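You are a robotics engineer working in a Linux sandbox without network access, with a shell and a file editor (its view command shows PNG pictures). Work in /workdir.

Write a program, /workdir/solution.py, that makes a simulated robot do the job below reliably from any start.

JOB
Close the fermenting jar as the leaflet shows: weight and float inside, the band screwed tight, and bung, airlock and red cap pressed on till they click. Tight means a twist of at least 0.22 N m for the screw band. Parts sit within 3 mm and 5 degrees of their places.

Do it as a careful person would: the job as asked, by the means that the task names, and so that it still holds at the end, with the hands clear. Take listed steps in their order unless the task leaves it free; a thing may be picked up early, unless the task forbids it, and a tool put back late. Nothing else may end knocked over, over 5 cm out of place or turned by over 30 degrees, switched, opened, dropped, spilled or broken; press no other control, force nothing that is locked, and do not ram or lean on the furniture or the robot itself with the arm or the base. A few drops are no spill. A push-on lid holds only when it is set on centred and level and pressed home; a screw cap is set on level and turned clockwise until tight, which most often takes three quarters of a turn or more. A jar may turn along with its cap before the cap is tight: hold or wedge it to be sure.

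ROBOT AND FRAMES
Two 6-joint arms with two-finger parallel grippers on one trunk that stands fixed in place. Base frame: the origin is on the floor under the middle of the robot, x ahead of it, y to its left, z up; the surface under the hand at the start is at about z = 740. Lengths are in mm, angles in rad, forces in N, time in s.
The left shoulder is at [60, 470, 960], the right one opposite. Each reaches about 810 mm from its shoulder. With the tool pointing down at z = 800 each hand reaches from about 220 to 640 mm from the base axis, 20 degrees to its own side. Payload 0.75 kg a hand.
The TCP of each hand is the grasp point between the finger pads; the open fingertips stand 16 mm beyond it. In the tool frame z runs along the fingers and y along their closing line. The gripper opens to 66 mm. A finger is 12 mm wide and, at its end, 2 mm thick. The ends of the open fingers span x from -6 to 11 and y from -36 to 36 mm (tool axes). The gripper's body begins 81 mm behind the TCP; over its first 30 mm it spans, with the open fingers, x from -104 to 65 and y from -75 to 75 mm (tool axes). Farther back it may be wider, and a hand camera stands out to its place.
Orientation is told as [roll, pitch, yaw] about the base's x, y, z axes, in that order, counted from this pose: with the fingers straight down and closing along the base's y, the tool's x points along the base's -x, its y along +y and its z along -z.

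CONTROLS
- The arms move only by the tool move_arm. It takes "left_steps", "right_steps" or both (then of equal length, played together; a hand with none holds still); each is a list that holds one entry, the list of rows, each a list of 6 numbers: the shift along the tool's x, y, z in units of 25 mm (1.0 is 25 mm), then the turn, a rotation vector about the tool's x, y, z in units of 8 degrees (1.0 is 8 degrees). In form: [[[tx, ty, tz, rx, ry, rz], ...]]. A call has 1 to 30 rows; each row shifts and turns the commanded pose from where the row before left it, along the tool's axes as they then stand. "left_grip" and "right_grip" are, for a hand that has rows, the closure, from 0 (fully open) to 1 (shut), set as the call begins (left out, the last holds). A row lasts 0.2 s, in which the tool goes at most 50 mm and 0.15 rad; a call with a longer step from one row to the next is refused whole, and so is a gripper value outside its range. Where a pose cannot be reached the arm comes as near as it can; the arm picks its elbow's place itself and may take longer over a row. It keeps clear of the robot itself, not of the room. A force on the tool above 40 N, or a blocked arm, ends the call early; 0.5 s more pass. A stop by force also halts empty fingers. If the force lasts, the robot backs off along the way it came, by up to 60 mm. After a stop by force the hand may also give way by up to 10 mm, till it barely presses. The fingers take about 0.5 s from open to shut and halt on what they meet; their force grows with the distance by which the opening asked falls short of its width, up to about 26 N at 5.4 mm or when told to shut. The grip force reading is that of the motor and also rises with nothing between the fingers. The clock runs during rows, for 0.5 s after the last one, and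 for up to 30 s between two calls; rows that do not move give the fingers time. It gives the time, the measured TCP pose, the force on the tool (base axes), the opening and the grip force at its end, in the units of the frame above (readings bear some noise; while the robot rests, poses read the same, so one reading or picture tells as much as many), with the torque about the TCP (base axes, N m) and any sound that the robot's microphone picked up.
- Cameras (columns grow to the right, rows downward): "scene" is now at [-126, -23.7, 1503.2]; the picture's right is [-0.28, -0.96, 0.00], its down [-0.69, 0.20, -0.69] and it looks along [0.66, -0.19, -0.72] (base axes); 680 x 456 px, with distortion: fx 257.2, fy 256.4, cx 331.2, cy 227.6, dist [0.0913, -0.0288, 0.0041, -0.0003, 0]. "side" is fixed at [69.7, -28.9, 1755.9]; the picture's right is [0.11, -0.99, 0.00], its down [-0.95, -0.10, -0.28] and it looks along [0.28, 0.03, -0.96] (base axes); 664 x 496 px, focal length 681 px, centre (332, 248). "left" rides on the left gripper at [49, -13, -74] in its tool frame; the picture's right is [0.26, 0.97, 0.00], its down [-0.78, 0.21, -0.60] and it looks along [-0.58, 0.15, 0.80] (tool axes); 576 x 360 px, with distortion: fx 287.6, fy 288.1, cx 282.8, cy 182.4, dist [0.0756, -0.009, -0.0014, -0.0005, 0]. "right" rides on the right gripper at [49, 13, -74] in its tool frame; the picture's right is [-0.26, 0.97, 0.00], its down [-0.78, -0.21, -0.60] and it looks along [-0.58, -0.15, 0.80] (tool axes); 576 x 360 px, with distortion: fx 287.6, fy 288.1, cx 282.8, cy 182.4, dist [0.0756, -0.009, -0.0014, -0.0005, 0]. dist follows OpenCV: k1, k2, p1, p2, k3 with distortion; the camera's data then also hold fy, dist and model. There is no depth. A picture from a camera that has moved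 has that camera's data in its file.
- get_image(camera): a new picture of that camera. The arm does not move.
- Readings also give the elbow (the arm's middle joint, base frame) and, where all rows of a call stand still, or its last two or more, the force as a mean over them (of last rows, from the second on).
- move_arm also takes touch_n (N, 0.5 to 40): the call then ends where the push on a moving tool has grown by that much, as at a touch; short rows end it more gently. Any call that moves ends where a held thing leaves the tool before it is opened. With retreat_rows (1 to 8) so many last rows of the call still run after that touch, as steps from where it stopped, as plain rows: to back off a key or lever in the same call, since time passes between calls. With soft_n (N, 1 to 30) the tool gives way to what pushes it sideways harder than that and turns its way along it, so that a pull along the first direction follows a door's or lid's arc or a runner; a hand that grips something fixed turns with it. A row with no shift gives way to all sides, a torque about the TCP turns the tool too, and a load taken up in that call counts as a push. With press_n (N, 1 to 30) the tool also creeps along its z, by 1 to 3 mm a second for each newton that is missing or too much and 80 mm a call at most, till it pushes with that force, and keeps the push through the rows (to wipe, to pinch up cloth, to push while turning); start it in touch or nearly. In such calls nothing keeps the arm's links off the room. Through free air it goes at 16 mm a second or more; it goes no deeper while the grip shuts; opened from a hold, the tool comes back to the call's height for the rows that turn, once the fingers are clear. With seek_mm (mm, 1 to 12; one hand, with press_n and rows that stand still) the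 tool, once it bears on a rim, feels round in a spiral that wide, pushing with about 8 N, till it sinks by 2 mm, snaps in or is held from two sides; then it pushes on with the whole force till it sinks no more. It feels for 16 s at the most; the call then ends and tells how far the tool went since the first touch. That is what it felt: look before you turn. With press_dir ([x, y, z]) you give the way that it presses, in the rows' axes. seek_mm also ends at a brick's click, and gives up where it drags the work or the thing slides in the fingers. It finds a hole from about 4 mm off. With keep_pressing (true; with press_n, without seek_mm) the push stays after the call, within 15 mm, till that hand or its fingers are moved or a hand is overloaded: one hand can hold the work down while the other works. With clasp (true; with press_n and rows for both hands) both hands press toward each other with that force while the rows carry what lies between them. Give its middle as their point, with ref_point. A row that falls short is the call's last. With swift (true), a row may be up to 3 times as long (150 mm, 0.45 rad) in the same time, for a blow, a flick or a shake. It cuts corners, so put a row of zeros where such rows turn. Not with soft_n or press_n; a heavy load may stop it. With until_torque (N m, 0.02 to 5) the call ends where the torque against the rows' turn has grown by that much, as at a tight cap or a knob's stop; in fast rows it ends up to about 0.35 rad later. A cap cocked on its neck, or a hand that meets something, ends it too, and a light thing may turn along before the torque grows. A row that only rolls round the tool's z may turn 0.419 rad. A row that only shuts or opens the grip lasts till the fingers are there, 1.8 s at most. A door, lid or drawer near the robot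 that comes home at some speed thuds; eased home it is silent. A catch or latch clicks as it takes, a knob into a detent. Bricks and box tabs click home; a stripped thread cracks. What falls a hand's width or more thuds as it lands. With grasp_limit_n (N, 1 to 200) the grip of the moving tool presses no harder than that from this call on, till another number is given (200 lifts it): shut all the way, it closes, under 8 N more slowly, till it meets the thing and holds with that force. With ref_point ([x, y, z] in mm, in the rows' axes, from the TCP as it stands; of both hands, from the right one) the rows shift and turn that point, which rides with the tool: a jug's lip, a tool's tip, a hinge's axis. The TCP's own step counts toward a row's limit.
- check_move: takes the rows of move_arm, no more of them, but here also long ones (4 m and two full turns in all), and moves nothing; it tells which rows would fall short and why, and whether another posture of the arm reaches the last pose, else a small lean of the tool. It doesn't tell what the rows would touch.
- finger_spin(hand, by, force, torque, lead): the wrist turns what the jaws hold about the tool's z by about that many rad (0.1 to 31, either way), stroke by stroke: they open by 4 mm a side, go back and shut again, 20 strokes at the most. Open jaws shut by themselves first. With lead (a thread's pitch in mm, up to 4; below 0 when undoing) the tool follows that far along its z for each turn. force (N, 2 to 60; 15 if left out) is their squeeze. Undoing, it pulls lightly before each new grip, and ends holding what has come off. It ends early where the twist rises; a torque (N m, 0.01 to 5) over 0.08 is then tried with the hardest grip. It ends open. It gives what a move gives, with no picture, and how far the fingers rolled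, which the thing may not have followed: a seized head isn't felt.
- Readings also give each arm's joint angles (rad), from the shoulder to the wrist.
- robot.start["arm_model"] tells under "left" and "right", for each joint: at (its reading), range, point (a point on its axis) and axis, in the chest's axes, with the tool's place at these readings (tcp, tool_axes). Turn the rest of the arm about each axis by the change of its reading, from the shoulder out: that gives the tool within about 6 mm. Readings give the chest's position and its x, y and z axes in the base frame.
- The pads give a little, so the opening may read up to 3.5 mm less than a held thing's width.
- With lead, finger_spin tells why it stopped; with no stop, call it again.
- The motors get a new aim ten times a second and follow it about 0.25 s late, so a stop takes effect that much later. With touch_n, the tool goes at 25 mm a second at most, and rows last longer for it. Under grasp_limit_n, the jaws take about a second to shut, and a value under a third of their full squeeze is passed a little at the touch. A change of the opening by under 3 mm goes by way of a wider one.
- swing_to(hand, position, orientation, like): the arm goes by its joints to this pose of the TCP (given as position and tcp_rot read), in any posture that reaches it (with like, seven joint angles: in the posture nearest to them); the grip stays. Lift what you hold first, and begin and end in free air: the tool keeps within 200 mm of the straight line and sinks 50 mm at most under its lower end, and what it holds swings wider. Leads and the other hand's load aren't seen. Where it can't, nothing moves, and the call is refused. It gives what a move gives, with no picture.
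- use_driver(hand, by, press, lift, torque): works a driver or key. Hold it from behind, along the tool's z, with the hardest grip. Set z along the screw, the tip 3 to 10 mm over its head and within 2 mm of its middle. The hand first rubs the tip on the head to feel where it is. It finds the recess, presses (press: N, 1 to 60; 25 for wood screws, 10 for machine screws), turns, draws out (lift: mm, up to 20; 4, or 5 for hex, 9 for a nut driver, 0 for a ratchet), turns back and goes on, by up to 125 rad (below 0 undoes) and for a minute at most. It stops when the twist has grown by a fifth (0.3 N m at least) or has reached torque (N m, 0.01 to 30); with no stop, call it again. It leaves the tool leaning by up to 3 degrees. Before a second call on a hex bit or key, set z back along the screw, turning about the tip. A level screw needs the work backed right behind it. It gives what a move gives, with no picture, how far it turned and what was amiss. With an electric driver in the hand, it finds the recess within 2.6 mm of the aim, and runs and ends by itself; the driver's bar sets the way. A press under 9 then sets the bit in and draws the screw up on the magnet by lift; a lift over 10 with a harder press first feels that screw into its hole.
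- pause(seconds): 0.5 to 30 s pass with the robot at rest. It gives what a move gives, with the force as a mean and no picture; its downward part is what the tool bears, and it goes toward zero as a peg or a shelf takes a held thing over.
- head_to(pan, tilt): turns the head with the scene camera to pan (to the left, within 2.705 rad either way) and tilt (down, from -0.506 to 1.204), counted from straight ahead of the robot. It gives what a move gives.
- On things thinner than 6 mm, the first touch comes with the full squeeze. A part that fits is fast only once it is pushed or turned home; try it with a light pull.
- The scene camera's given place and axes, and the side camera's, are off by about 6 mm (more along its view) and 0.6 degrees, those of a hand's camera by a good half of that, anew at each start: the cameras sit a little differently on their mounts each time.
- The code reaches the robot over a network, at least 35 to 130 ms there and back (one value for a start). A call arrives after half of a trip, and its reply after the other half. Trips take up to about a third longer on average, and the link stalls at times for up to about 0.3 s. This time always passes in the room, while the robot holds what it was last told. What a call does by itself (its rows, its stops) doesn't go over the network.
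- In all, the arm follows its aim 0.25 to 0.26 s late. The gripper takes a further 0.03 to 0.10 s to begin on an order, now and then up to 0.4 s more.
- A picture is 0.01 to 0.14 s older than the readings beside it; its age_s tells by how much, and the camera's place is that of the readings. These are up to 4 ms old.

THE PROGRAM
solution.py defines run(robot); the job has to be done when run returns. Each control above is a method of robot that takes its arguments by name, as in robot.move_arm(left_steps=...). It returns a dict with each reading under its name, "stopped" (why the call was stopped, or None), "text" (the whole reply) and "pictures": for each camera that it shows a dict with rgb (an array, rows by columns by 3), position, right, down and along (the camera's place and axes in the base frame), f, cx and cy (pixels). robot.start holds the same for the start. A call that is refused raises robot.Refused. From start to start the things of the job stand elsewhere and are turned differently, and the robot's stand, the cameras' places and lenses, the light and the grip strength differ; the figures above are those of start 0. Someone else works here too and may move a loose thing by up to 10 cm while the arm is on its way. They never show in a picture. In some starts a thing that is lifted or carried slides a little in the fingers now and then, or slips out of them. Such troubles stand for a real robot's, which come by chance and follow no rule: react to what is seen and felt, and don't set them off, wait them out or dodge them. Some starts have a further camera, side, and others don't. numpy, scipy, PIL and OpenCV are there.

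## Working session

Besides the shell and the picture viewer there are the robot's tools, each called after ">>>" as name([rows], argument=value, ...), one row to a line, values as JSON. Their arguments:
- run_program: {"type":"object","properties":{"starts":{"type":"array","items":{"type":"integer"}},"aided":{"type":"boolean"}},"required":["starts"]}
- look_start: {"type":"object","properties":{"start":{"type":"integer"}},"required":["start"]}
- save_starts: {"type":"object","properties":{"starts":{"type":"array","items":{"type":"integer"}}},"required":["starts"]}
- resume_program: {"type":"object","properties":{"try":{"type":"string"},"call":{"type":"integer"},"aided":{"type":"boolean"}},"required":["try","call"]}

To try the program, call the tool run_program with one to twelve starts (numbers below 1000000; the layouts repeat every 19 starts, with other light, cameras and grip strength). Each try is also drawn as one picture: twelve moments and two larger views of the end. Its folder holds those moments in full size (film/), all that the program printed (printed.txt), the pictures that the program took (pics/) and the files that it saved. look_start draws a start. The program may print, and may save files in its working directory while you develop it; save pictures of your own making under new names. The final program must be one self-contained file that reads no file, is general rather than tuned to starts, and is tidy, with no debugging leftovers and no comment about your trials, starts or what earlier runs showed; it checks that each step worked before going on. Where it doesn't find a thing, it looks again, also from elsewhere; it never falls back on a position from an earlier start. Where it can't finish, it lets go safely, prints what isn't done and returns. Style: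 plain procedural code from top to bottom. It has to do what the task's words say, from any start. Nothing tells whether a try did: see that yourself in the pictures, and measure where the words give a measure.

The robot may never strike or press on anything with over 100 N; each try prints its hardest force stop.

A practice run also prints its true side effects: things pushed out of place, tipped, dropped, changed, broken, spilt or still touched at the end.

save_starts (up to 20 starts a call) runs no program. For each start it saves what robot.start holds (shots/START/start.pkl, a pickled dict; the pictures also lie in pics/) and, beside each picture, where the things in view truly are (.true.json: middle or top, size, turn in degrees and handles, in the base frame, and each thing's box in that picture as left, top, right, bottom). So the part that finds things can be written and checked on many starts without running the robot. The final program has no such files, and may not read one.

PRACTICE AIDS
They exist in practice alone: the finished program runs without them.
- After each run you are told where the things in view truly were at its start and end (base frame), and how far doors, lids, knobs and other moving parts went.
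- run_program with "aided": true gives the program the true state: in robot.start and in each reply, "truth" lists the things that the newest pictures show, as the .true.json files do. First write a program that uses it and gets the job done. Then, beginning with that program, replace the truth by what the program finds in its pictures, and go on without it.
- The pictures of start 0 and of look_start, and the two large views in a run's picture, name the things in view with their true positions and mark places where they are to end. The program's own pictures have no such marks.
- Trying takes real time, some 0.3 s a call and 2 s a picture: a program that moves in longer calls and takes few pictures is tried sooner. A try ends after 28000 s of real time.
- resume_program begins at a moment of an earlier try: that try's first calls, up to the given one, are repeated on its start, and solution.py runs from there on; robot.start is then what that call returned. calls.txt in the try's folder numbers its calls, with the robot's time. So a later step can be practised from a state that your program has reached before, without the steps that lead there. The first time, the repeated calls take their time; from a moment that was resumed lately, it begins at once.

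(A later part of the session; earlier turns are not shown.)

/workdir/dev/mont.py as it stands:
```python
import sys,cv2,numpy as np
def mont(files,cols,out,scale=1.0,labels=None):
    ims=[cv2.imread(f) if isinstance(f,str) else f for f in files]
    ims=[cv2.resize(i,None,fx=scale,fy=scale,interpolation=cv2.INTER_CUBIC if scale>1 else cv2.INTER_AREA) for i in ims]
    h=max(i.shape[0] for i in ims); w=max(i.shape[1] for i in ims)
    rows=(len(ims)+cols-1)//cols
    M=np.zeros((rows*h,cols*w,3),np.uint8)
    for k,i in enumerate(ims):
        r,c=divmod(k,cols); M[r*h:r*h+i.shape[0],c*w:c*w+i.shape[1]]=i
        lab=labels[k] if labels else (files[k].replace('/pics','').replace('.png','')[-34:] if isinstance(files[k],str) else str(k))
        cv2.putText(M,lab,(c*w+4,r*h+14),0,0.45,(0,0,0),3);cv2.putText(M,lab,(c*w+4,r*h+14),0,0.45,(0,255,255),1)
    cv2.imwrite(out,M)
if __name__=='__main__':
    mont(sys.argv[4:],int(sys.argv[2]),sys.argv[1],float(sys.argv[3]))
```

```bash
cd /workdir && cat src/60_plan.py src/70_look.py
```

```text
# ---------------------------------------------------------------- choosing hands and the jar's place

def level(name):
    """Height of a seated part's foot over the jar's foot."""
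    if name == "jar":
        return 0.0
    return level(SEAT[name][0]) + SEAT[name][1] - THREAD_TRAVEL * (name == "band" and "screwed" in done)


def fitted():
    return [name for name in ORDER if name in done]


def loose():
    return [name for name in ORDER if name not in done]


def stack():
    """The jar and the parts on it, as they ought to stand."""
    foot = at_height(things["jar"]["foot"], TABLE_Z)
    return ([body("jar", foot, slack=(0.5, 0.5, 0.003))]
            + [body(name, foot + level(name) * UP, slack=(SEAT[name][3], 0.7, SEAT[name][4])) for name in fitted()])


def stack_top(names):
    return TABLE_Z + max([JAR_HEIGHT] + [level(name) + size(name)[1] for name in names])


def spare_reach(hand, places, z, lean):
    """How far the arm is from being too straight or too folded with its fingertips there."""
    length = WRIST + TIP[2]
    wrist = np.hypot(apart(places, SHOULDER[hand]) - length * np.sin(lean), z + length * np.cos(lean) - SHOULDER[hand][2])
    return np.minimum(590 - wrist, wrist - 175)


def room(hand, tip, lean, places, radius, top):
    """The gap between the hand and upright cylinders standing at those places."""
    place, axes = forward(hand, inverse(hand, tip, lean))
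    points = place + HAND @ axes.T
    return np.maximum(apart(np.asarray(places)[..., None, :], points) - radius, points[:, 2] - top).min(axis=-1)


def room_among(hand, tip, lean, name):
    gaps = [room(hand, tip, lean, things[other]["foot"], size(other)[0], things[other]["foot"][2] + size(other)[1])
            for other in loose() if other != name]
    return min(gaps, default=99.0)


def ways(name, places):
    """How easily each hand and lean brings the part to a jar at each of those places."""
    tip = things[name]["foot"] + GRASP[name][0] * UP
    top = stack_top(ORDER[:ORDER.index(name)])
    ease = {}
    for hand in SIDE:
        for rank, lean in enumerate(STEEP_LEANS if name == "weight" else LEANS):
            at_part = min(spare_reach(hand, tip, tip[2] + 50, lean), room_among(hand, tip, lean, name) + 15, 35)
            at_jar = np.minimum(spare_reach(hand, places, top + GRASP[name][0] + 20, lean),
                                room(hand, tip, lean, places, JAR_RADIUS, top) + 10)
            ease[hand, lean] = np.minimum(at_part, at_jar) - 1.5 * rank
    return ease


def screwing_ease(hand, places):
    return np.minimum(spare_reach(hand, places, TABLE_Z + JAR_HEIGHT + 25, 0.0), 40)


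def hurdle(places, gap):
    """Height of what stands within that gap of a jar at those places."""
    heights = [(things[name]["foot"][2] - TABLE_Z + size(name)[1])
               * (apart(places, things[name]["foot"]) < JAR_RADIUS + size(name)[0] + gap + 10) for name in loose()]
    return np.max([BOARD[2] * (beyond_board(places) < JAR_RADIUS + gap), *heights], axis=0)


def best_place():
    """Where the jar should stand for the remaining steps, and the hand and lean that take it there."""
    jar = things["jar"]["foot"]
    corners = np.array([jar[:2] + [0, 60], board["pose"][:2] + [-60, 0], board["pose"][:2] + [60, 300]])
    places = GRID[::2, ::2].reshape(-1, 2)
    places = places[((places > corners.min(axis=0)) & (places < corners.max(axis=0))).all(axis=1)]
    places = np.vstack([jar[:2], places[(hurdle(places, 14) == 0) & (apart(places, jar) > 25)]])
    lifts = hurdle(np.linspace(jar[:2], places, 20), 8).max(axis=0)
    eases = [np.max(list(ways(name, places).values()), axis=0) for name in loose()]
    if "tight" not in done:
        eases.append(np.maximum(*[screwing_ease(hand, places) for hand in SIDE]))
    merit = np.min(eases, axis=0) + 0.3 * np.mean(eases, axis=0) - 0.04 * apart(places, jar) - 0.08 * lifts
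    z = TABLE_Z + GRASP["jar"][0]
    choices = [(merit[0] + 8, jar, None, None)]
    for k in np.argsort(-merit[1:])[:100] + 1:
        for hand in SIDE:
            for lean in (0.5, 0.65, 0.8):
                ease = min(min(spare_reach(hand, end, z + lifts[k] + 30, lean),
                               room_among(hand, at_height(end, z), lean, "jar") + 15) for end in (jar, places[k]))
                cost = 2 * max(20 - ease, 0) + lean + apart(jar, SHOULDER[hand]) / 1000
                choices.append((merit[k] - cost, at_height(places[k], jar[2]), hand, lean))
    return max(choices, key=lambda choice: choice[0])[1:]


# ---------------------------------------------------------------- getting about and looking

def ahead(hand, point):
    return unit((point - SHOULDER[hand]) * [1, 1, 0])


def within_reach(hand, point, lean, roll=0.0, ref=TIP):
    """The point, drawn back toward the shoulder as far as need be."""
    nearer = [point - back * ahead(hand, point) for back in range(0, 300, 5)]
    return next((each for each in nearer if reaches(hand, each, lean, roll, ref, bend=0.4)), point)


def travel(hand, point, lean, roll=0.0, ref=TIP, **options):
    """Bring the tool's lowest point ref there, by way of a height at which it clears the things."""
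    here, old = where(hand, ref), attitude(hand)
    jar_gap = apart(np.linspace(here, point, 20), things["jar"]["foot"]).min() if "jar" in things else 0.0
    height = stack_top(fitted()) + 30 if jar_gap < 170 else TABLE_Z + 125
    if apart(here, point) > 50:
        if here[2] < height - 12:
            move(hand, within_reach(hand, at_height(here, height), *old, ref), *old, ref, step=30)
        if point[2] < height - 12:
            move(hand, within_reach(hand, at_height(point, height), lean, roll, ref), lean, roll, ref, step=40, **options)
    move(hand, within_reach(hand, point, lean, roll, ref), lean, roll, ref, step=30, **options)


def rise(hand, by, **options):
    """Lift straight up, the first bit of the way without the elbow."""
    target = where(hand) + by * UP
    nudge(hand, min(by, 25) * UP, **options)
    if where(hand)[2] < target[2] - 8:
        move(hand, within_reach(hand, target, *attitude(hand)), *attitude(hand), **options)


def park(hand):
    if np.linalg.norm(where(hand) - park_place(hand)) > 30:
        travel(hand, park_place(hand), 0.2)


def watch(hand, name, distance=170):
    """Set the hand beside the jar so that its camera sees that part's seat."""
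    point = at_height(things["jar"]["foot"], stack_top(ORDER[:ORDER.index(name)]) + 30)
    point -= distance * ahead(hand, point)
    if np.linalg.norm(where(hand) - point) > 20:
        travel(hand, point, 0.5, opening=FULL_OPENING)


def make_way(hand, point):
    """Park the other arm if it is near the way on which this hand goes there."""
    way = np.linspace(SHOULDER[hand], point + 40 * ahead(hand, point), 30)
    if apart(way[:, None], np.linspace(SHOULDER[OTHER[hand]], where(OTHER[hand]), 30)).min() < 200:
        park(OTHER[hand])


def gaze(hand, target, lean, roll, height):
    """Views of the target with the fingertips at that height: one, or none if it is out of reach."""
    camera = arms[hand]["mount"]["place"]
    sight = np.array([-0.38, -0.1 * SIDE[hand], 0.92])
    for each in sorted(np.arange(-0.2, 0.95, 0.05), key=lambda other: abs(other - lean)):
        upward = (about(1, -each) @ DOWN @ about(2, roll))[2]
        ref = camera + sight * (target[2] - height - upward @ (camera - TIP)) / (upward @ sight)
        place, axes = forward(hand, inverse(hand, target, each, roll, ref))
        tip = place + axes @ TIP
        if reaches(hand, target, each, roll, ref) and 170 < tip[0] < 470 and apart(tip, SHOULDER[hand]) > 280:
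            travel(hand, tip, each, roll, opening=FULL_OPENING)
            return [look(hand)]
    return []


def get_bearings():
    """Calibrate both arms on the board, and find the things in the same pictures."""
    find_board()
    views = []
    for hand, side in SIDE.items():
        for lean, roll, height in ((0.45, 1.3, 960), (0.0, 0.8, 1000), (0.25, 0.1, 930),
                                   (0.6, -0.3, 930), (0.35, -1.3, 990), (-0.1, -0.6, 950)):
            views += gaze(hand, at_height(board["pose"], TABLE_Z + BOARD[2]), lean, side * roll, height)
        park(hand)
    if not calibrate(views):
        raise RuntimeError("the arms could not be calibrated on the board")
    survey([locate_view(view) for view in views], ["jar", *ORDER])


def survey(views, missing):
    """Find the jar and the loose parts, looking from further places while any is missing."""
    middle = at_height(board["pose"], TABLE_Z + 40)
    height = max(stack_top(fitted()) + 50, 980)
    for shift in (None, (50, 200), (50, -50), (100, 350), (150, 50), (50, -220), (-80, 150)):
        for hand in SIDE if shift else ():
            park(OTHER[hand])
            views = views + gaze(hand, middle + [*shift, 0], 0.2, 0.0, height)
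        found = {name: find(views, name) for name in missing if views}
        things.update({name: part for name, part in found.items() if part})
        missing = [name for name in missing if not found.get(name)]
        if not missing:
            return
    raise RuntimeError(f"not found: {', '.join(missing)}")


def load(hand):
    """The part in the hand, where the readings put it."""
    place, axes = pose(hand)
    held = arms[hand]["load"]
    tilt = {"bung": 0.005, "cap": 0.007, "airlock": 0.06}.get(held["name"], 0.02)
    return body(held["name"], place + axes @ held["foot"], axes @ held["axis"], (3.0, 3.0, tilt))


def keep_load(hand, part):
    place, axes = pose(hand)
    arms[hand]["load"] = body(part["name"], (part["foot"] - place) @ axes, part["axis"] @ axes)


def observe(hand, extra=None):
    """Measure the jar with its parts, and a further part, with both hands' cameras. This also
    refines the small gap between the two arms' calibrations."""
    views = [look(hand), look(OTHER[hand])]
    views[1]["place"] = views[1]["place"] + SIDE[hand] * link["gap"]
    extras = search(views, [extra], 7, 7, stack()) if extra else []
    parts = search(views, stack(), 12, 4, extras)
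    parts = fit(views, parts + extras, len(parts))
    if max(part["match"] for part in parts[:len(stack())]) < 0.4:
        raise RuntimeError("the jar is not where it was")
    if extra and parts[-1]["match"] < 0.35:
        raise RuntimeError(f"the {extra['name']} is not where it should be")
    things["jar"] = parts[0]
    link["gap"] = link["gap"] + 0.7 * SIDE[hand] * views[1]["drift"]
    return {part["name"]: part for part in parts}
```

```bash
cd /workdir && cat src/80_work.py src/90_run.py
```

```text
# ---------------------------------------------------------------- handling the parts

def lower(hand, target, ref=TIP, step=4.0, patience=2, **options):
    """Feel the way down. Ends at a sound or where the hand is held up; tells how much is left."""
    stalls, sounds = 0, (link["clicks"], link["pops"])
    for _ in range(30):
        before = where(hand, ref)
        miss = target - before
        if miss[2] > -0.8 or stalls >= patience or (link["clicks"], link["pops"]) != sounds:
            break
        miss[2] = max(miss[2], -step) - stalls * step / 2
        nudge(hand, miss, ref, learn=False, **options)
        stalls = stalls + 1 if before[2] - where(hand, ref)[2] < 0.4 else 0
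    return where(hand, ref)[2] - target[2]


def stand_off(hand, point):
    """From here the hand's camera has a clear view of the point."""
    return point + 30 * UP - 35 * ahead(hand, point)


def pick(hand, name, lean):
    """Look at the part from close by and shut the fingers on it."""
    height, width, opening, squeeze = GRASP[name]
    top = JAR_HEIGHT if name == "jar" else size(name)[1]
    make_way(hand, things[name]["foot"])
    back = 60 * ahead(hand, things[name]["foot"]) * (name == "jar")
    travel(hand, stand_off(hand, things[name]["foot"] + top * UP) - back, lean, opening=FULL_OPENING)
    views = [look(hand)]
    part = fit(views, search(views, [body(name, things[name]["foot"], things[name]["axis"])], 12))[0]
    if part["match"] < 0.4:
        raise RuntimeError(f"the {name} is not where it was")
    things[name] = part
    tip = part["foot"] + height * part["axis"] + 3 * lean * ahead(hand, part["foot"])
    above = tip + (top - height + 10) * UP
    move(hand, above + 4 * UP, lean, opening=max(opening, 30))
    settle(hand, above, within=0.6 if name == "band" else 1.2)
    if lower(hand, tip, step=9) > 3:
        raise RuntimeError(f"the fingers did not get round the {name}")
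    if abs(grip(hand, 0, squeeze) - width) > 3:
        grip(hand, opening)
        raise RuntimeError(f"the {name} was not gripped")
    keep_load(hand, part)


def check_hold(hand):
    name = arms[hand]["load"]["name"]
    if reading(hand, "grip_width") < GRASP[name][1] - 6:
        arms[hand]["load"] = None
        raise RuntimeError(f"the {name} slipped out of the fingers")


def let_go(hand):
    """Open the fingers and lift them clear of the part."""
    name = arms[hand]["load"]["name"]
    grip(hand, GRASP[name][2])
    arms[hand]["load"] = None
    rise(hand, {"jar": 35, "weight": 40}.get(name, size(name)[1] - GRASP[name][0] + 18))


def arrange_jar():
    """If need be, set the jar where the hands can do the remaining steps."""
    place, hand, lean = best_place()
    if hand is None:
        return
    park(OTHER[hand])
    pick(hand, "jar", lean)
    start = where(hand)
    end = start + at_height(place - things["jar"]["foot"], 0)
    lift = (hurdle(np.linspace(start, end, 20), 8).max() + 16) * UP
    bearing = {"learn": False, "push": -JAR_WEIGHT}
    nudge(hand, 12 * UP, **bearing)
    for point in (start + lift, end + lift, end + 12 * UP):
        move(hand, point, lean, step=14, **bearing)
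        check_hold(hand)
    lower(hand, end - UP, step=5, push=-JAR_WEIGHT)
    drive(hand, joints(hand)[None], learn=False)
    things["jar"] = body("jar", at_height(things["jar"]["foot"] + where(hand) - start, TABLE_Z))
    let_go(hand)


def seat_of(name, parts):
    support = parts[SEAT[name][0]]
    if name == "float":
        return support["foot"] + size("airlock")[1] * support["axis"] - SEAT[name][2] * UP
    return support["foot"] + SEAT[name][1] * support["axis"]


def upright(hand, to_go):
    """Lean and roll at which the part in the hand stands upright once it is lowered that far."""
    x, y, z = arms[hand]["load"]["axis"]
    lean = np.arctan2(np.hypot(x, y), -z) + 0.7 * to_go / apart(where(hand), SHOULDER[hand])
    return lean, float(np.clip(np.arctan2(y, -x), -0.4, 0.4))


def take_aim(hand, name):
    """Measure the part in the hand and its seat; gives the seat and the part's foot in tool axes."""
    check_hold(hand)
    parts = observe(hand, load(hand))
    keep_load(hand, parts[name])
    return seat_of(name, parts), arms[hand]["load"]["foot"]


def bring_over(hand, name):
    """Carry the part to over its seat, with the other hand watching."""
    seat = things["jar"]["foot"] + level(name) * UP
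    if apart(where(OTHER[hand]), seat) < 150:
        watch(OTHER[hand], name)
    travel(hand, stand_off(hand, seat + SEAT[name][2] * UP), *upright(hand, 0), ref=arms[hand]["load"]["foot"])
    watch(OTHER[hand], name)
    return take_aim(hand, name)


def insert(hand, name):
    """Line the part up just over its seat and lower it till it has entered; gives seat and foot."""
    entry = SEAT[name][2]
    seat, ref = bring_over(hand, name)
    for _ in range(7):
        if apart(where(hand, ref), seat) > 6 or load(hand)["axis"][2] < np.cos(0.045):
            move(hand, seat + (entry + 16) * UP, *upright(hand, min(entry, 12) + 16), ref, step=15)
            settle(hand, seat + (entry + 9) * UP, ref, within=2.5)
        settle(hand, seat + (entry + 4) * UP, ref, within=1.0)
        seat, ref = take_aim(hand, name)
        if apart(where(hand, ref), seat) < 4 and load(hand)["axis"][2] > np.cos(0.06):
            settle(hand, seat + (entry + 3) * UP, ref, within=0.6)
            if lower(hand, seat + (entry - 6) * UP, ref, step=3.5) < 2.8:
                return seat, ref
            nudge(hand, 4 * UP, ref, learn=False)
    raise RuntimeError(f"the {name} could not be brought into its seat")


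def check_seated(hand, name, part):
    """Look whether the part, let go there, sits in its place."""
    travel(hand, stand_off(hand, at_height(part["foot"], stack_top([*fitted(), name]))), attitude(hand)[0],
           opening=FULL_OPENING)
    parts = observe(hand, part)
    things[name] = parts[name]
    miss = parts[name]["foot"] - seat_of(name, parts)
    if np.hypot(*miss[:2]) > 2.4 or abs(miss[2]) > 2.5 or parts[name]["axis"][2] < np.cos(0.075):
        raise RuntimeError(f"the {name} sits {np.round(miss, 1)} mm off its place")


def fit_part(name):
    """Fetch a part and set it in its place."""
    ease = ways(name, things["jar"]["foot"])
    hand, lean = max(ease, key=ease.get)
    pick(hand, name, lean)
    rise(hand, 25)
    seat, ref = insert(hand, name)
    clicks = link["clicks"]
    if lower(hand, seat + RELEASE[name] * UP, ref, step=8 if name in ("weight", "float") else 3.5) > 4:
        rise(hand, 25)
        raise RuntimeError(f"the {name} was held up in its seat")
    if name in PUSH_STEP and link["clicks"] == clicks:
        lower(hand, where(hand, ref) - 12 * UP, ref, step=PUSH_STEP[name], patience=5)
    part = load(hand)
    let_go(hand)
    check_seated(hand, name, dict(part, foot=seat, axis=UP))


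def over_band(hand, roll, opening):
    """Hover over the band with the tool on its axis; gives the middle of the band's top."""
    watch(OTHER[hand], "band", 235)
    top = things["jar"]["foot"] + (level("band") + size("band")[1]) * UP
    travel(hand, top + 28 * UP, 0.0, attitude(hand)[1], ON_AXIS, opening=opening)
    move(hand, top + 24 * UP, 0.0, roll, ON_AXIS)
    band = observe(hand)["band"]
    top = band["foot"] + size("band")[1] * UP
    move(hand, top + 10 * UP, 0.0, roll, ON_AXIS)
    settle(hand, top + 5 * UP, ON_AXIS, within=0.6)
    return top


def twist(hand, q, angle, push):
    """Turn the tool on clockwise from the joints q while it pushes down; gives the torque in N m."""
    q[5] += SIDE[hand] * angle
    aim = q + arms[hand]["lead"].mean(axis=0) - push * levers(hand, q, ON_AXIS)[2] / STIFFNESS
    if not play(hand, [aim] * 3):
        raise RuntimeError(f"the {hand} arm was stopped at the band")
    strain = SIDE[hand] * (aim[5] - joints(hand)[5]) * STIFFNESS[5] / 1000
    return (strain + reading(hand, "wrist_torque")[2]) / 2


def screwing_hand():
    return max(SIDE, key=lambda hand: screwing_ease(hand, things["jar"]["foot"]))


def screw_band():
    """Turn the band by its rim, stroke by stroke, until it runs snug."""
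    hand = screwing_hand()
    for _ in range(3):
        top = over_band(hand, -2.9, FULL_OPENING)
        move(hand, top - 9 * UP, 0.0, -2.9, ON_AXIS, step=8, learn=False)
        if lower(hand, top - 11 * UP, ON_AXIS) > 4 or abs(grip(hand, 0) - GRASP["band"][1]) > 3:
            grip(hand, FULL_OPENING)
            raise RuntimeError("the fingers did not get round the band")
        q, torques = joints(hand), [0.0]
        for _ in range(14):
            torques.append(twist(hand, q, 0.41, 9))
            snug = np.mean(torques[-2:]) > SNUG
            if snug:
                break
        twist(hand, q, 0.0, 0)
        grip(hand, FULL_OPENING)
        rise(hand, 25)
        if snug:
            return


def tighten_band():
    """Twist the band with the fingertips on its top; their push holds the jar against the table."""
    hand = screwing_hand()
    top = over_band(hand, -0.5, 50)
    lower(hand, top - 4 * UP, ON_AXIS, step=3)
    q, firm = joints(hand), 0
    twist(hand, q, 0.0, 14)
    twist(hand, q, 0.0, 26)
    for push in (26, 28, 28, 30, 30, 32, 32, 32):
        firm += twist(hand, q, 0.2, push) > TIGHT
        if firm == 2:
            break
    twist(hand, q, 0.0, 0)
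    rise(hand, 30)
    if firm < 2:
        raise RuntimeError("the band could not be twisted hard enough")


def pressing_hand(z, lean):
    jar = things["jar"]["foot"]
    return max(SIDE, key=lambda hand: min(spare_reach(hand, jar, z, lean), 60) - apart(jar, SHOULDER[hand]) / 100)


def press_by_sides(name):
    """Take a part that stands in its seat by its sides, and push it down till it clicks."""
    height, width, opening, squeeze = GRASP[name]
    lean = 1.1
    tip = things["jar"]["foot"] + (level(name) + height + 2) * UP
    hand = pressing_hand(tip[2], lean)
    back = 10 * UP - 60 * ahead(hand, tip)
    watch(OTHER[hand], fitted()[-1])
    travel(hand, at_height(tip + back, stack_top(fitted()) + 20), 0.8, opening=FULL_OPENING)
    move(hand, tip + back, lean)
    part = observe(hand)[name]
    tip = part["foot"] + (height + 2.5) * part["axis"] + 4 * ahead(hand, tip)
    move(hand, tip + UP, lean, step=15)
    settle(hand, tip, within=0.6)
    if abs(grip(hand, 0, squeeze) - width) < 3:
        lower(hand, where(hand) - 12 * UP, step=PUSH_STEP[name], patience=5)
    grip(hand, FULL_OPENING)
    move(hand, tip + back, lean, learn=False)
    move(hand, at_height(tip + back, stack_top(fitted()) + 20), 0.8)


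def press_cap():
    """Tap the cap's middle with the shut fingers, a little harder each time, till it clicks."""
    jar = things["jar"]["foot"]
    hand = pressing_hand(stack_top(ORDER) + 20, LEANS[0])
    lean = next((each for each in LEANS if spare_reach(hand, jar, stack_top(ORDER) + 20, each) > 25), LEANS[-1])
    watch(OTHER[hand], "cap")
    travel(hand, stand_off(hand, at_height(jar, stack_top(ORDER))), lean, opening=FULL_OPENING)
    cap = observe(hand)["cap"]
    top = cap["foot"] + size("cap")[1] * cap["axis"]
    move(hand, top + 18 * UP, lean, ref=HEEL, opening=4)
    for gap in (13, 9, 5):
        settle(hand, top + gap * UP, HEEL, within=0.2 * gap)
    sounds = link["clicks"], link["pops"]
    for depth in np.arange(0, 12, 1.0):
        start = joints(hand)
        down = start + np.eye(6)[1] * (top[2] - depth - where(hand, HEEL)[2]) / levers(hand, start, HEEL)[2, 1]
        drive(hand, np.array([(start + down) / 2, down - np.eye(6)[1] * 1e-4, down, start]), learn=False)
        if (link["clicks"], link["pops"]) != sounds:
            break
        settle(hand, top + 5 * UP, HEEL, within=1.5)
    rise(hand, 25)


def secure(pops):
    """Press until each clicking part that is fitted has clicked. After a pop, begin at the lowest."""
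    wanted = [name for name in fitted() if name in CLICKING]
    doubtful = wanted[-1:]
    for _ in range(9):
        if link["clicks"] - link["pops"] >= len(wanted):
            return
        if link["pops"] > pops or not doubtful:
            doubtful, pops = list(wanted), link["pops"]
        name = doubtful.pop(0)
        if name == "cap":
            press_cap()
        else:
            press_by_sides(name)
    raise RuntimeError(f"not all of these have clicked: {', '.join(wanted)}")



# ---------------------------------------------------------------- the job

def wake(robot):
    link.update(robot=robot, reply=robot.start, clicks=0, pops=0, gap=np.zeros(3))
    for state in (board, things, done):
        state.clear()
    for hand in SIDE:
        arms[hand] = {"offset": np.zeros(6), "lead": LEAD.copy(), "load": None}
        (place, axes), view = pose(hand), as_view(robot.start["pictures"][hand])
        arms[hand]["mount"] = {"place": (view["place"] - place) @ axes, "axes": axes.T @ view["axes"]}
    for hand in SIDE:
        swing(hand, inverse(hand, park_place(hand), 0.2))


def put_back(hand):
    """Set the part in the hand down where it was picked up."""
    name, ref = arms[hand]["load"]["name"], arms[hand]["load"]["foot"]
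    place = things[name]["foot"]
    travel(hand, place + 25 * UP, *upright(hand, 0), ref=ref)
    settle(hand, place + 16 * UP, ref, within=1.0)
    lower(hand, place - UP, ref)
    let_go(hand)


def clear_hands():
    for hand in SIDE:
        if arms[hand]["load"]:
            put_back(hand)
    for hand in SIDE:
        park(hand)


def do_step(step):
    pops = link["pops"]
    if step == "screwed":
        screw_band()
    elif step == "tight":
        tighten_band()
    elif step not in done:
        fit_part(step)
    if step not in done:
        done.append(step)
    secure(pops)


def run(robot):
    wake(robot)
    get_bearings()
    for step in ("jar", "weight", "lid", "band", "screwed", "tight", "bung", "airlock", "float", "cap"):
        for attempt in range(3):
            try:
                arrange_jar() if step == "jar" else do_step(step)
                break
            except (RuntimeError, robot.Refused) as trouble:
                print(f"{step}: {trouble}")
                if attempt == 2:
                    return
                clear_hands()
                if "not where it was" in str(trouble) or "slipped" in str(trouble):
                    survey([], [str(trouble).split()[1]])
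                    if step != "jar":
                        arrange_jar()
    clear_hands()
```

```bash
cd /workdir && cat dev/wrap.py mk.sh dev/ed.py dev/mock.py dev/lg.py dev/resume.py
```

```text
# ======================= dev wrapper
import pickle, time, traceback, faulthandler
T0=time.time();LIMIT=3000;_WD=open('watchdog.txt','w')
def _dog():
    faulthandler.dump_traceback_later(240,exit=True,file=_WD)
    if time.time()-T0>LIMIT: raise SystemExit('dev time limit')
np.set_printoptions(precision=1,suppress=True,linewidth=200)
REC=[];TRUTH={};DRV=[]
def log(*a):
    with open('log.txt','a') as f: _print(*a,file=f)
def _note(r):
    for t in r.get('truth') or []:
        if t['name'].split()[0] in('fermenting','pickling','airlock','screw','rubber'): TRUTH[t['name'].split()[-1]]=t
    if r.get('heard'): log('   >>>',r['heard'])
    if r.get('stopped'): log('   STOPPED',r['stopped'])
    ex=[l for l in r['text'].split('\n') if not l.startswith(('left_','right_','chest','head','clock','heard')) and 'pictures' not in r]
    if ex and 'left_position' in r: log('   TEXT',ex)
    return r
class _R:
    def __init__(s,r): s.r=r;s.start=r.start;s.Refused=r.Refused;s.n=0;_note(r.start)
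    def __getattr__(s,k):
        def f(**a):
            _dog();s.n+=1;r=_note(getattr(s.r,k)(**a))
            if k=='get_image':
                c=a['camera'];REC.append(dict(n=s.n,cam=c,tag=TAG[-1],pic={k:v for k,v in r['pictures'][c].items() if k!='rgb'},last={k:v for k,v in link['reply'].items() if k not in('pictures','text','truth')},truth=dict(TRUTH),state=pickle.loads(pickle.dumps((arms,board,things,done)))))
            return r
        return f
TAG=['']
_drive=drive
def drive(hand,path,**k):
    q0=joints(hand);L=arms[hand]['lead'].copy();_drive(hand,path,**k);DRV.append((hand,q0,np.array(path)[-2:],L,joints(hand),k,TAG[-1]))
HT=dict(jar=135,weight=26,lid=18,band=18,bung=24,airlock=76,float=41,cap=12)
def tfoot(n): t=TRUTH[n];return np.array([*t['centre'][:2],t['foot_top_z'][0]])
def clock(): return '%.0f'%link['reply']['clock']
def _short(x):
    if isinstance(x,dict): return x.get('name','{}')
    if isinstance(x,(tuple,list)): return '('+' '.join(_short(y) for y in x[:4])+')'
    if isinstance(x,(float,np.floating)): return '%.2f'%x
    return str(x)
def _trace(name,enter=False):
    f=globals().get(name)
    if f is None: return
    def g(*a,**k):
        if enter: TAG.append(name+' '+' '.join(x for x in a if isinstance(x,str)));log(clock(),'#%d'%link['robot'].n,name,*map(_short,a))
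        n0=link['robot'].n
        try: r=f(*a,**k)
        finally:
            if enter: TAG.pop()
        if not enter: log('     ',name,*[_short(x) for x in a if not isinstance(x,np.ndarray)],'->',_short(r),'[%d]'%(link['robot'].n-n0),*([reading(a[0],'wrist_force')] if name in('lower','twist') else []))
        return r
    globals()[name]=g
for _n in 'get_bearings survey arrange_jar do_step pick bring_over check_seated over_band put_back let_go clear_hands press_by_sides press_cap insert'.split(): _trace(_n,True)
for _n in 'lower settle grip twist best_place'.split(): _trace(_n)
_observe=observe
def observe(hand,extra=None,*a,**k):
    P=_observe(hand,extra,*a,**k);n=list(P)[-1];s=SEAT[n][0] if n in SEAT else n
    o='   obs#%d '%link['robot'].n+' '.join('%s%.0f'%(m[:2],p['match']*100) for m,p in P.items())
    mid=lambda m:P[m]['foot']+P[m]['axis']*HT[m]/2*[1,1,0]
    o+=f" {n}-{s} {mid(n)-mid(s)} tilt {np.degrees(P[n]['axis'][:2])}"
    if n in TRUTH and s in TRUTH: o+=f" TRUE {tfoot(n)-tfoot(s)} tilt {TRUTH[n]['tilt']} abs err {mid(s)-tfoot(s)}"
    log(o);return P
_print=print
def print(*a): _print(*a);log('PRINT',*a)
_run=run
def run(robot):
    _dog()
    try: _run(_R(robot))
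    except BaseException: log(traceback.format_exc())
    finally: log('END',clock(),'real %.0f'%(time.time()-T0));faulthandler.cancel_dump_traceback_later();pickle.dump((REC,DRV),open('rec.pkl','wb'))
def picture(c): return link['robot'].get_image(camera=c)['pictures'][c]
#!/bin/bash
cd /workdir; cat src/*.py "$@" > solution.py; python3 -c "import ast;ast.parse(open('solution.py').read())"; grep -n "^ *while " solution.py; wc -l solution.py
import re,glob
def sub(f,a,b,n=1):
    f=glob.glob('/workdir/src/'+f+'*')[0] if f[0].isdigit() else f
    s=open(f).read();assert s.count(a)>=1,(f,a);assert n!=1 or s.count(a)==1,('many',f,a);open(f,'w').write(s.replace(a,b))
def fn(name,new):
    for f in glob.glob('/workdir/src/*.py'):
        s=open(f).read();m=re.search(r'^def '+name+r'\(.*?(?=^\S|\Z)',s,re.S|re.M)
        if m:
            new=new.strip('\n');open(f,'w').write(s[:m.start()]+(new+'\n\n\n' if new else '')+s[m.end():]);return
    raise KeyError(name)
# dry run of the control flow with ideal joints and stubbed vision
exec(open('dev/off.py').read())
import json,traceback
def layout(s):
    T={}
    for f in glob.glob(f'shots/{s}/pics/*.true.json')+glob.glob(f'shots/{s}/*.true.json'):
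        j=json.load(open(f));j=j['things'] if isinstance(j,dict) else j
        for t in j:
            if t['name'].split()[0] in('fermenting','pickling','airlock','screw','rubber'): T[t['name'].split()[-1]]=t
    return T
class Fake:
    Refused=KeyError
    def __init__(s): s.q={h:inverse(h,park_place(h),.2) for h in SIDE};s.w={h:66. for h in SIDE};s.n=0;s.t=0;s.start=s.rep()
    def rep(s,**k):
        r=dict(stopped=None,clock=s.t,**k)
        for h in SIDE: r.update({h+'_position':forward(h,s.q[h])[0],h+'_joint angles':np.insert(s.q[h],2,0),h+'_grip_width':s.w[h],h+'_wrist_torque':[0,0,.7*(s.q[h][5]*SIDE[h]>-.3)],h+'_wrist_force':[0,0,0]})
        return r
    def head_to(s,**k): return s.rep()
    def swing_to(s,hand,like,**k): s.q[hand]=np.delete(like,2)-arms[hand]['lead'].mean(0);return s.rep()
    def move_arm(s,**k):
        s.n+=1;h='left' if 'left_steps' in k else 'right';s.q[h]=arms[h]['aim']-arms[h]['lead'].mean(0);s.t+=.6+.2*len(k[h+'_steps'][0])
        st=[f.name for f in traceback.extract_stack()]
        if h+'_grip' in k: s.w[h]=66*(1-k[h+'_grip']) or GRASP[NOW[0]][1]
        return s.rep(heard='snap' if ('press_by_sides' in st and 'lower' in st) or st[-5]=='press_cap' else None)
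NOW=['jar']
def _w(n,f):
    g=globals()[n]
    def w(*a,**k): NOW[0]=f(a);return g(*a,**k)
    globals()[n]=w
_w('pick',lambda a:a[1]);_w('screw_band',lambda a:'band');_w('press_by_sides',lambda a:a[0])
look=lambda h:{};search=lambda v,p,*a,**k:p;fit=lambda v,p,*a,**k:[dict(x,match=1) for x in p]
def wake(robot):
    link.update(robot=robot,reply=robot.start,clicks=0,pops=0);done.clear()
    for h in SIDE: arms[h]=dict(offset=np.zeros(6),lead=LEAD.copy(),load=None,mount=dict(place=np.array([49,13.*SIDE[h],-74])));swing(h,robot.q[h])
def get_bearings():
    board['pose']=np.array([*T['board']['centre'][:2],np.radians(T['board']['turn'] if 'turn' in T['board'] else T['board']['yaw'])])
    for n in PROFILE: things[n]=body(n,[*T[n]['centre'][:2],T[n]['foot_top_z'][0]])
def survey(*a,**k): pass
if __name__=='__main__':
  for s in map(int,sys.argv[1:]):
    T=layout(s);r=Fake();run(r);print(s,done[-1:],r.n,int(r.t))
# python3 dev/lg.py RUNGLOB step1,step2 : compact log of those steps
import sys,re,glob
for d in sorted(glob.glob('runs/'+sys.argv[1])):
    on=False;o=''
    for l in open(d+'/log.txt'):
        l=l.rstrip() or " "
        if 'do_step' in l and l[0].isdigit(): on=l.split()[-1] in sys.argv[2].split(',')
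        if 'arrange_jar' in l and l[0].isdigit() and 'jar' in sys.argv[2].split(','): on=True
        if not on or (len(sys.argv)>3 and not re.search(sys.argv[3],l)): continue
        s=re.sub(r'\s+',' ',l.strip()).replace('[ ','[').replace(' ]',']').replace(' left','L').replace(' right','R').replace('. ',' ').replace('.]',']').replace(' -> ','>').replace('abs err','abs')
        if s.startswith('twist'): s=s.split('>')[1].split()[0]
        if s.startswith('settle'): s='s'+s.split('[')[1][:-1]+('' if 'True' in s else '!')
        o+=('\n' if l[0].isdigit() and 'let_go' not in l or 'obs#' in l or 'PRINT' in l else ' ')+s
    print('==',d[5:],o)
# python3 dev/resume.py RUN N body.py : builds solution.py that restores the state saved at picture <= N
import pickle,sys,subprocess
R,D=pickle.load(open('runs/'+sys.argv[1]+'/rec.pkl','rb'))
r=[r for r in R if r['n']<=int(sys.argv[2])][-1]
open('/tmp/res.py','w').write(f'''
import pickle
def rewake(robot):
    link.update(robot=robot,reply=robot.start,clicks=0,pops=0,gap=np.zeros(3))
    s=pickle.loads({pickle.dumps(r['state'])!r})
    arms.update(s[0]);board.update(s[1]);things.update(s[2]);done[:]=s[3]
    link['clicks']=len([n for n in done if n in CLICKING])
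    for h in SIDE: swing(h,joints(h))
'''+open(sys.argv[3]).read())
subprocess.run(['./mk.sh','/tmp/res.py','dev/wrap.py'])
```

View /workdir/v/a.png

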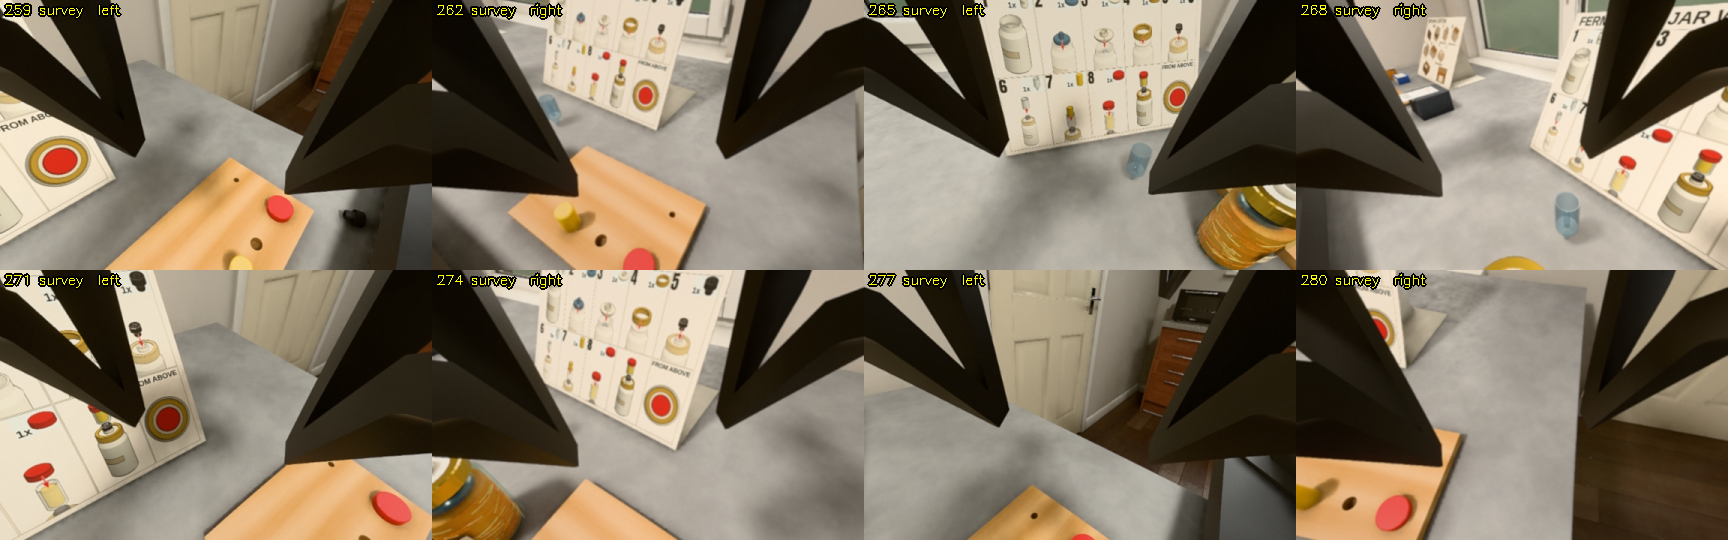

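```bash
cd /workdir && cat dev/hist.py dev/rd.py dev/off.py dev/td.py dev/tl.py; python3 dev/hist.py 042_start0 2>&1 | tail -30; tail -30 runs/042_start0/log.txt
```

```text
import pickle,sys,glob
for d in sorted(glob.glob('runs/'+sys.argv[1])):
    R,D=pickle.load(open(d+'/rec.pkl','rb'))
    for n in sys.argv[2].split(','):
        last=None;o=[]
        for r in R:
            t=r['truth'].get(n)
            if t and (k:=([int(x) for x in t['centre']],t['tilt']))!=last: o.append(f"#{r['n']} {k[0]} t{k[1]}");last=k
        print(d[5:],n,*o,sep='; ')
import pickle,glob,cv2,re,sys,numpy as np
sys.path.insert(0,'/workdir')
from mont import mont
np.set_printoptions(precision=1,suppress=True,linewidth=200)
def load(d):
    d=d if d.startswith('runs') else glob.glob('runs/'+d)[0]
    R,D=pickle.load(open(d+'/rec.pkl','rb'))
    F=sorted((f for f in glob.glob(d+'/pics/*.png')),key=lambda f:int(f.split('/')[-1].split('_')[0]))[-len(R):]
    for r,f in zip(R,F):
        assert r['cam'] in f;r['file']=f;r['pic']['rgb']=cv2.imread(f)[...,::-1].copy()
    return R
def bgr(r): return (r['pic']['rgb'][::-1,::-1,::-1] if r['cam'] in('left','right') else r['pic']['rgb'][...,::-1]).copy()
if __name__=='__main__':
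    R=[r for d in sys.argv[1].split(',') for r in (lambda R:eval('R['+sys.argv[5]+']') if len(sys.argv)>5 else R)([r for r in load(d) if re.search(sys.argv[2],r['tag']+' '+r['cam'])])]
    mont([bgr(r) for r in R],int(sys.argv[3]),'v/a.png',float(sys.argv[4]),[f"{r['n']} {r['tag']} {r['cam']}" for r in R]);print(len(R))
exec(open('dev/rd.py').read().split("if __name__")[0])
import time;load_run=load
for f in sorted(glob.glob('src/*.py')): exec(compile(open(f).read(),f,'exec'))
class Mock:
    def get_image(s,camera): return dict(pictures={camera:s.r['pic']})
    def head_to(s,**k): return link['reply']
link['gap']=np.zeros(3)
def use(r): link.update(robot=Mock(),reply=r['last'],clicks=0,pops=0);link['robot'].r=r
def vw(r):
    use(r);v=look(r['cam']);v['rec']=r;return v
def restore(r):
    for d,s in zip((arms,board,things),pickle.loads(pickle.dumps(r['state']))): d.clear();d.update(s)
    done[:]=r['state'][3] if len(r['state'])>3 else []
    for a in arms.values():
        if isinstance(a['mount'],tuple): u,_,v=np.linalg.svd(a['mount'][1]);a['mount']=dict(place=a['mount'][0],axes=u@v)
def overlay(v,X,k=3,box=None,col=(0,255,0),im=None,shade=False):
    if im is None:
        im=v['rec']['pic']['rgb'][...,::-1].copy()
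        if shade: im[...,2]=np.maximum(im[...,2],(1-v['free'])*110)
        im=cv2.resize(im,None,fx=k,fy=k,interpolation=cv2.INTER_CUBIC)
    uv=project(v,X)
    for p in uv: cv2.circle(im,tuple(np.round((p+0.5)*k-0.5).astype(int).tolist()),0 if k<2 else 1,col,-1)
    if box:
        m=((uv.min(0)+uv.max(0))/2*k).astype(int);im=cv2.getRectSubPix(im,box if isinstance(box,tuple) else (box,box),(float(m[0]),float(m[1])))
    return im
def flip(im): return im[::-1,::-1].copy()
exec(open('dev/off.py').read())
R,D=pickle.load(open(f'runs/{sys.argv[1]}/rec.pkl','rb'));n=0
for h,q0,p,L,q,k,t in D:
    if re.search(sys.argv[2],t):
        n+=1
        if not int(sys.argv[3])<=n<int(sys.argv[4]): continue
        P=lambda q:forward(h,q)[0]+forward(h,q)[1]@[0,0,28]
        A=about(2,SIDE[h]*q0[0]);I=lambda x:np.round(1000*x).astype(int)
        print(len(p),'want',(P(p[-1])-P(q0))@A,'err',(P(q)-P(p[-1]))@A,'dq',I(p[-1]-q0)[[0,1,4]],'eq',I(q-p[-1]),'L',I(L[:,[1,2,4]].T.ravel()),'q4 %.2f'%q[4])
exec(open('dev/off.py').read())
rows=[]
for di,d in enumerate(sorted(glob.glob('runs/'+sys.argv[1]))):
  R,D=pickle.load(open(d+'/rec.pkl','rb'))
  for h,q0,p,L,q,k,t in D:
    if k.get('learn',True)==False: continue
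    st=p[-1]-(p[-2] if len(p)>1 else q0)
    a1=q[1]+KINK;a2=q[1]+q[2];a3=a2+q[4];x=np.sin([a1,a2,a3])
    for j in(0,1,2,4):
        if abs(st[j])>1e-5: rows.append((j,st[j]>0,len(p)>1,1000*abs(st[j]),1000*(p[-1][j]+L[int(st[j]>0),j]-q[j]),*x,di*2+(h=='right'),1000*abs(q-q0)[j]))
A=np.array(rows,float)
for j in(0,1,2,4):
  for s in(0,1):
    for nm,sel in(('move',A[:,2]==1),('big',(A[:,2]==0)&(A[:,3]>20)),('mid',(A[:,2]==0)&(A[:,3]<=20)&(A[:,3]>6)),('small',(A[:,2]==0)&(A[:,3]<=6))):
        B=A[(A[:,0]==j)&(A[:,1]==s)&sel]
        if len(B)<15: continue
        X=np.c_[np.ones(len(B)),B[:,5:8]-[.5,.85,.5]];c=np.linalg.lstsq(X,B[:,4],rcond=None)[0];e=B[:,4]-X@c
        e2=e.copy()
        for g in set(B[:,8]): e2[B[:,8]==g]-=e[B[:,8]==g].mean()
        print(j,'-+'[s],nm,len(B),'mean %.1f sd %.1f'%(B[:,4].mean(),B[:,4].std()),'coef',c,'res %.1f, per run %.1f'%(e.std(),e2.std()))
Traceback (most recent call last):
  File "/workdir/dev/hist.py", line 4, in <module>
    for n in sys.argv[2].split(','):
             ~~~~~~~~^^^
IndexError: list index out of range
  File "solution.py", line 1286, in do_step
    fit_part(step)
    ~~~~~~~~^^^^^^
  File "solution.py", line 1099, in fit_part
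    pick(hand, name, lean)
    ~~~~^^^^^^^^^^^^^^^^^^
  File "solution.py", line 1359, in g
    try: r=f(*a,**k)
           ~^^^^^^^^
  File "solution.py", line 984, in pick
    raise RuntimeError(f"the {name} is not where it was")
RuntimeError: the bung is not where it was

During handling of the above exception, another exception occurred:

Traceback (most recent call last):
  File "solution.py", line 1380, in run
    try: _run(_R(robot))
         ~~~~^^^^^^^^^^^
  File "solution.py", line 1306, in run
    survey([], [str(trouble).split()[1]])
    ~~~~~~^^^^^^^^^^^^^^^^^^^^^^^^^^^^^^^
  File "solution.py", line 1359, in g
    try: r=f(*a,**k)
           ~^^^^^^^^
  File "solution.py", line 924, in survey
    raise RuntimeError(f"not found: {', '.join(missing)}")
RuntimeError: not found: bung

END 439 real 703
```

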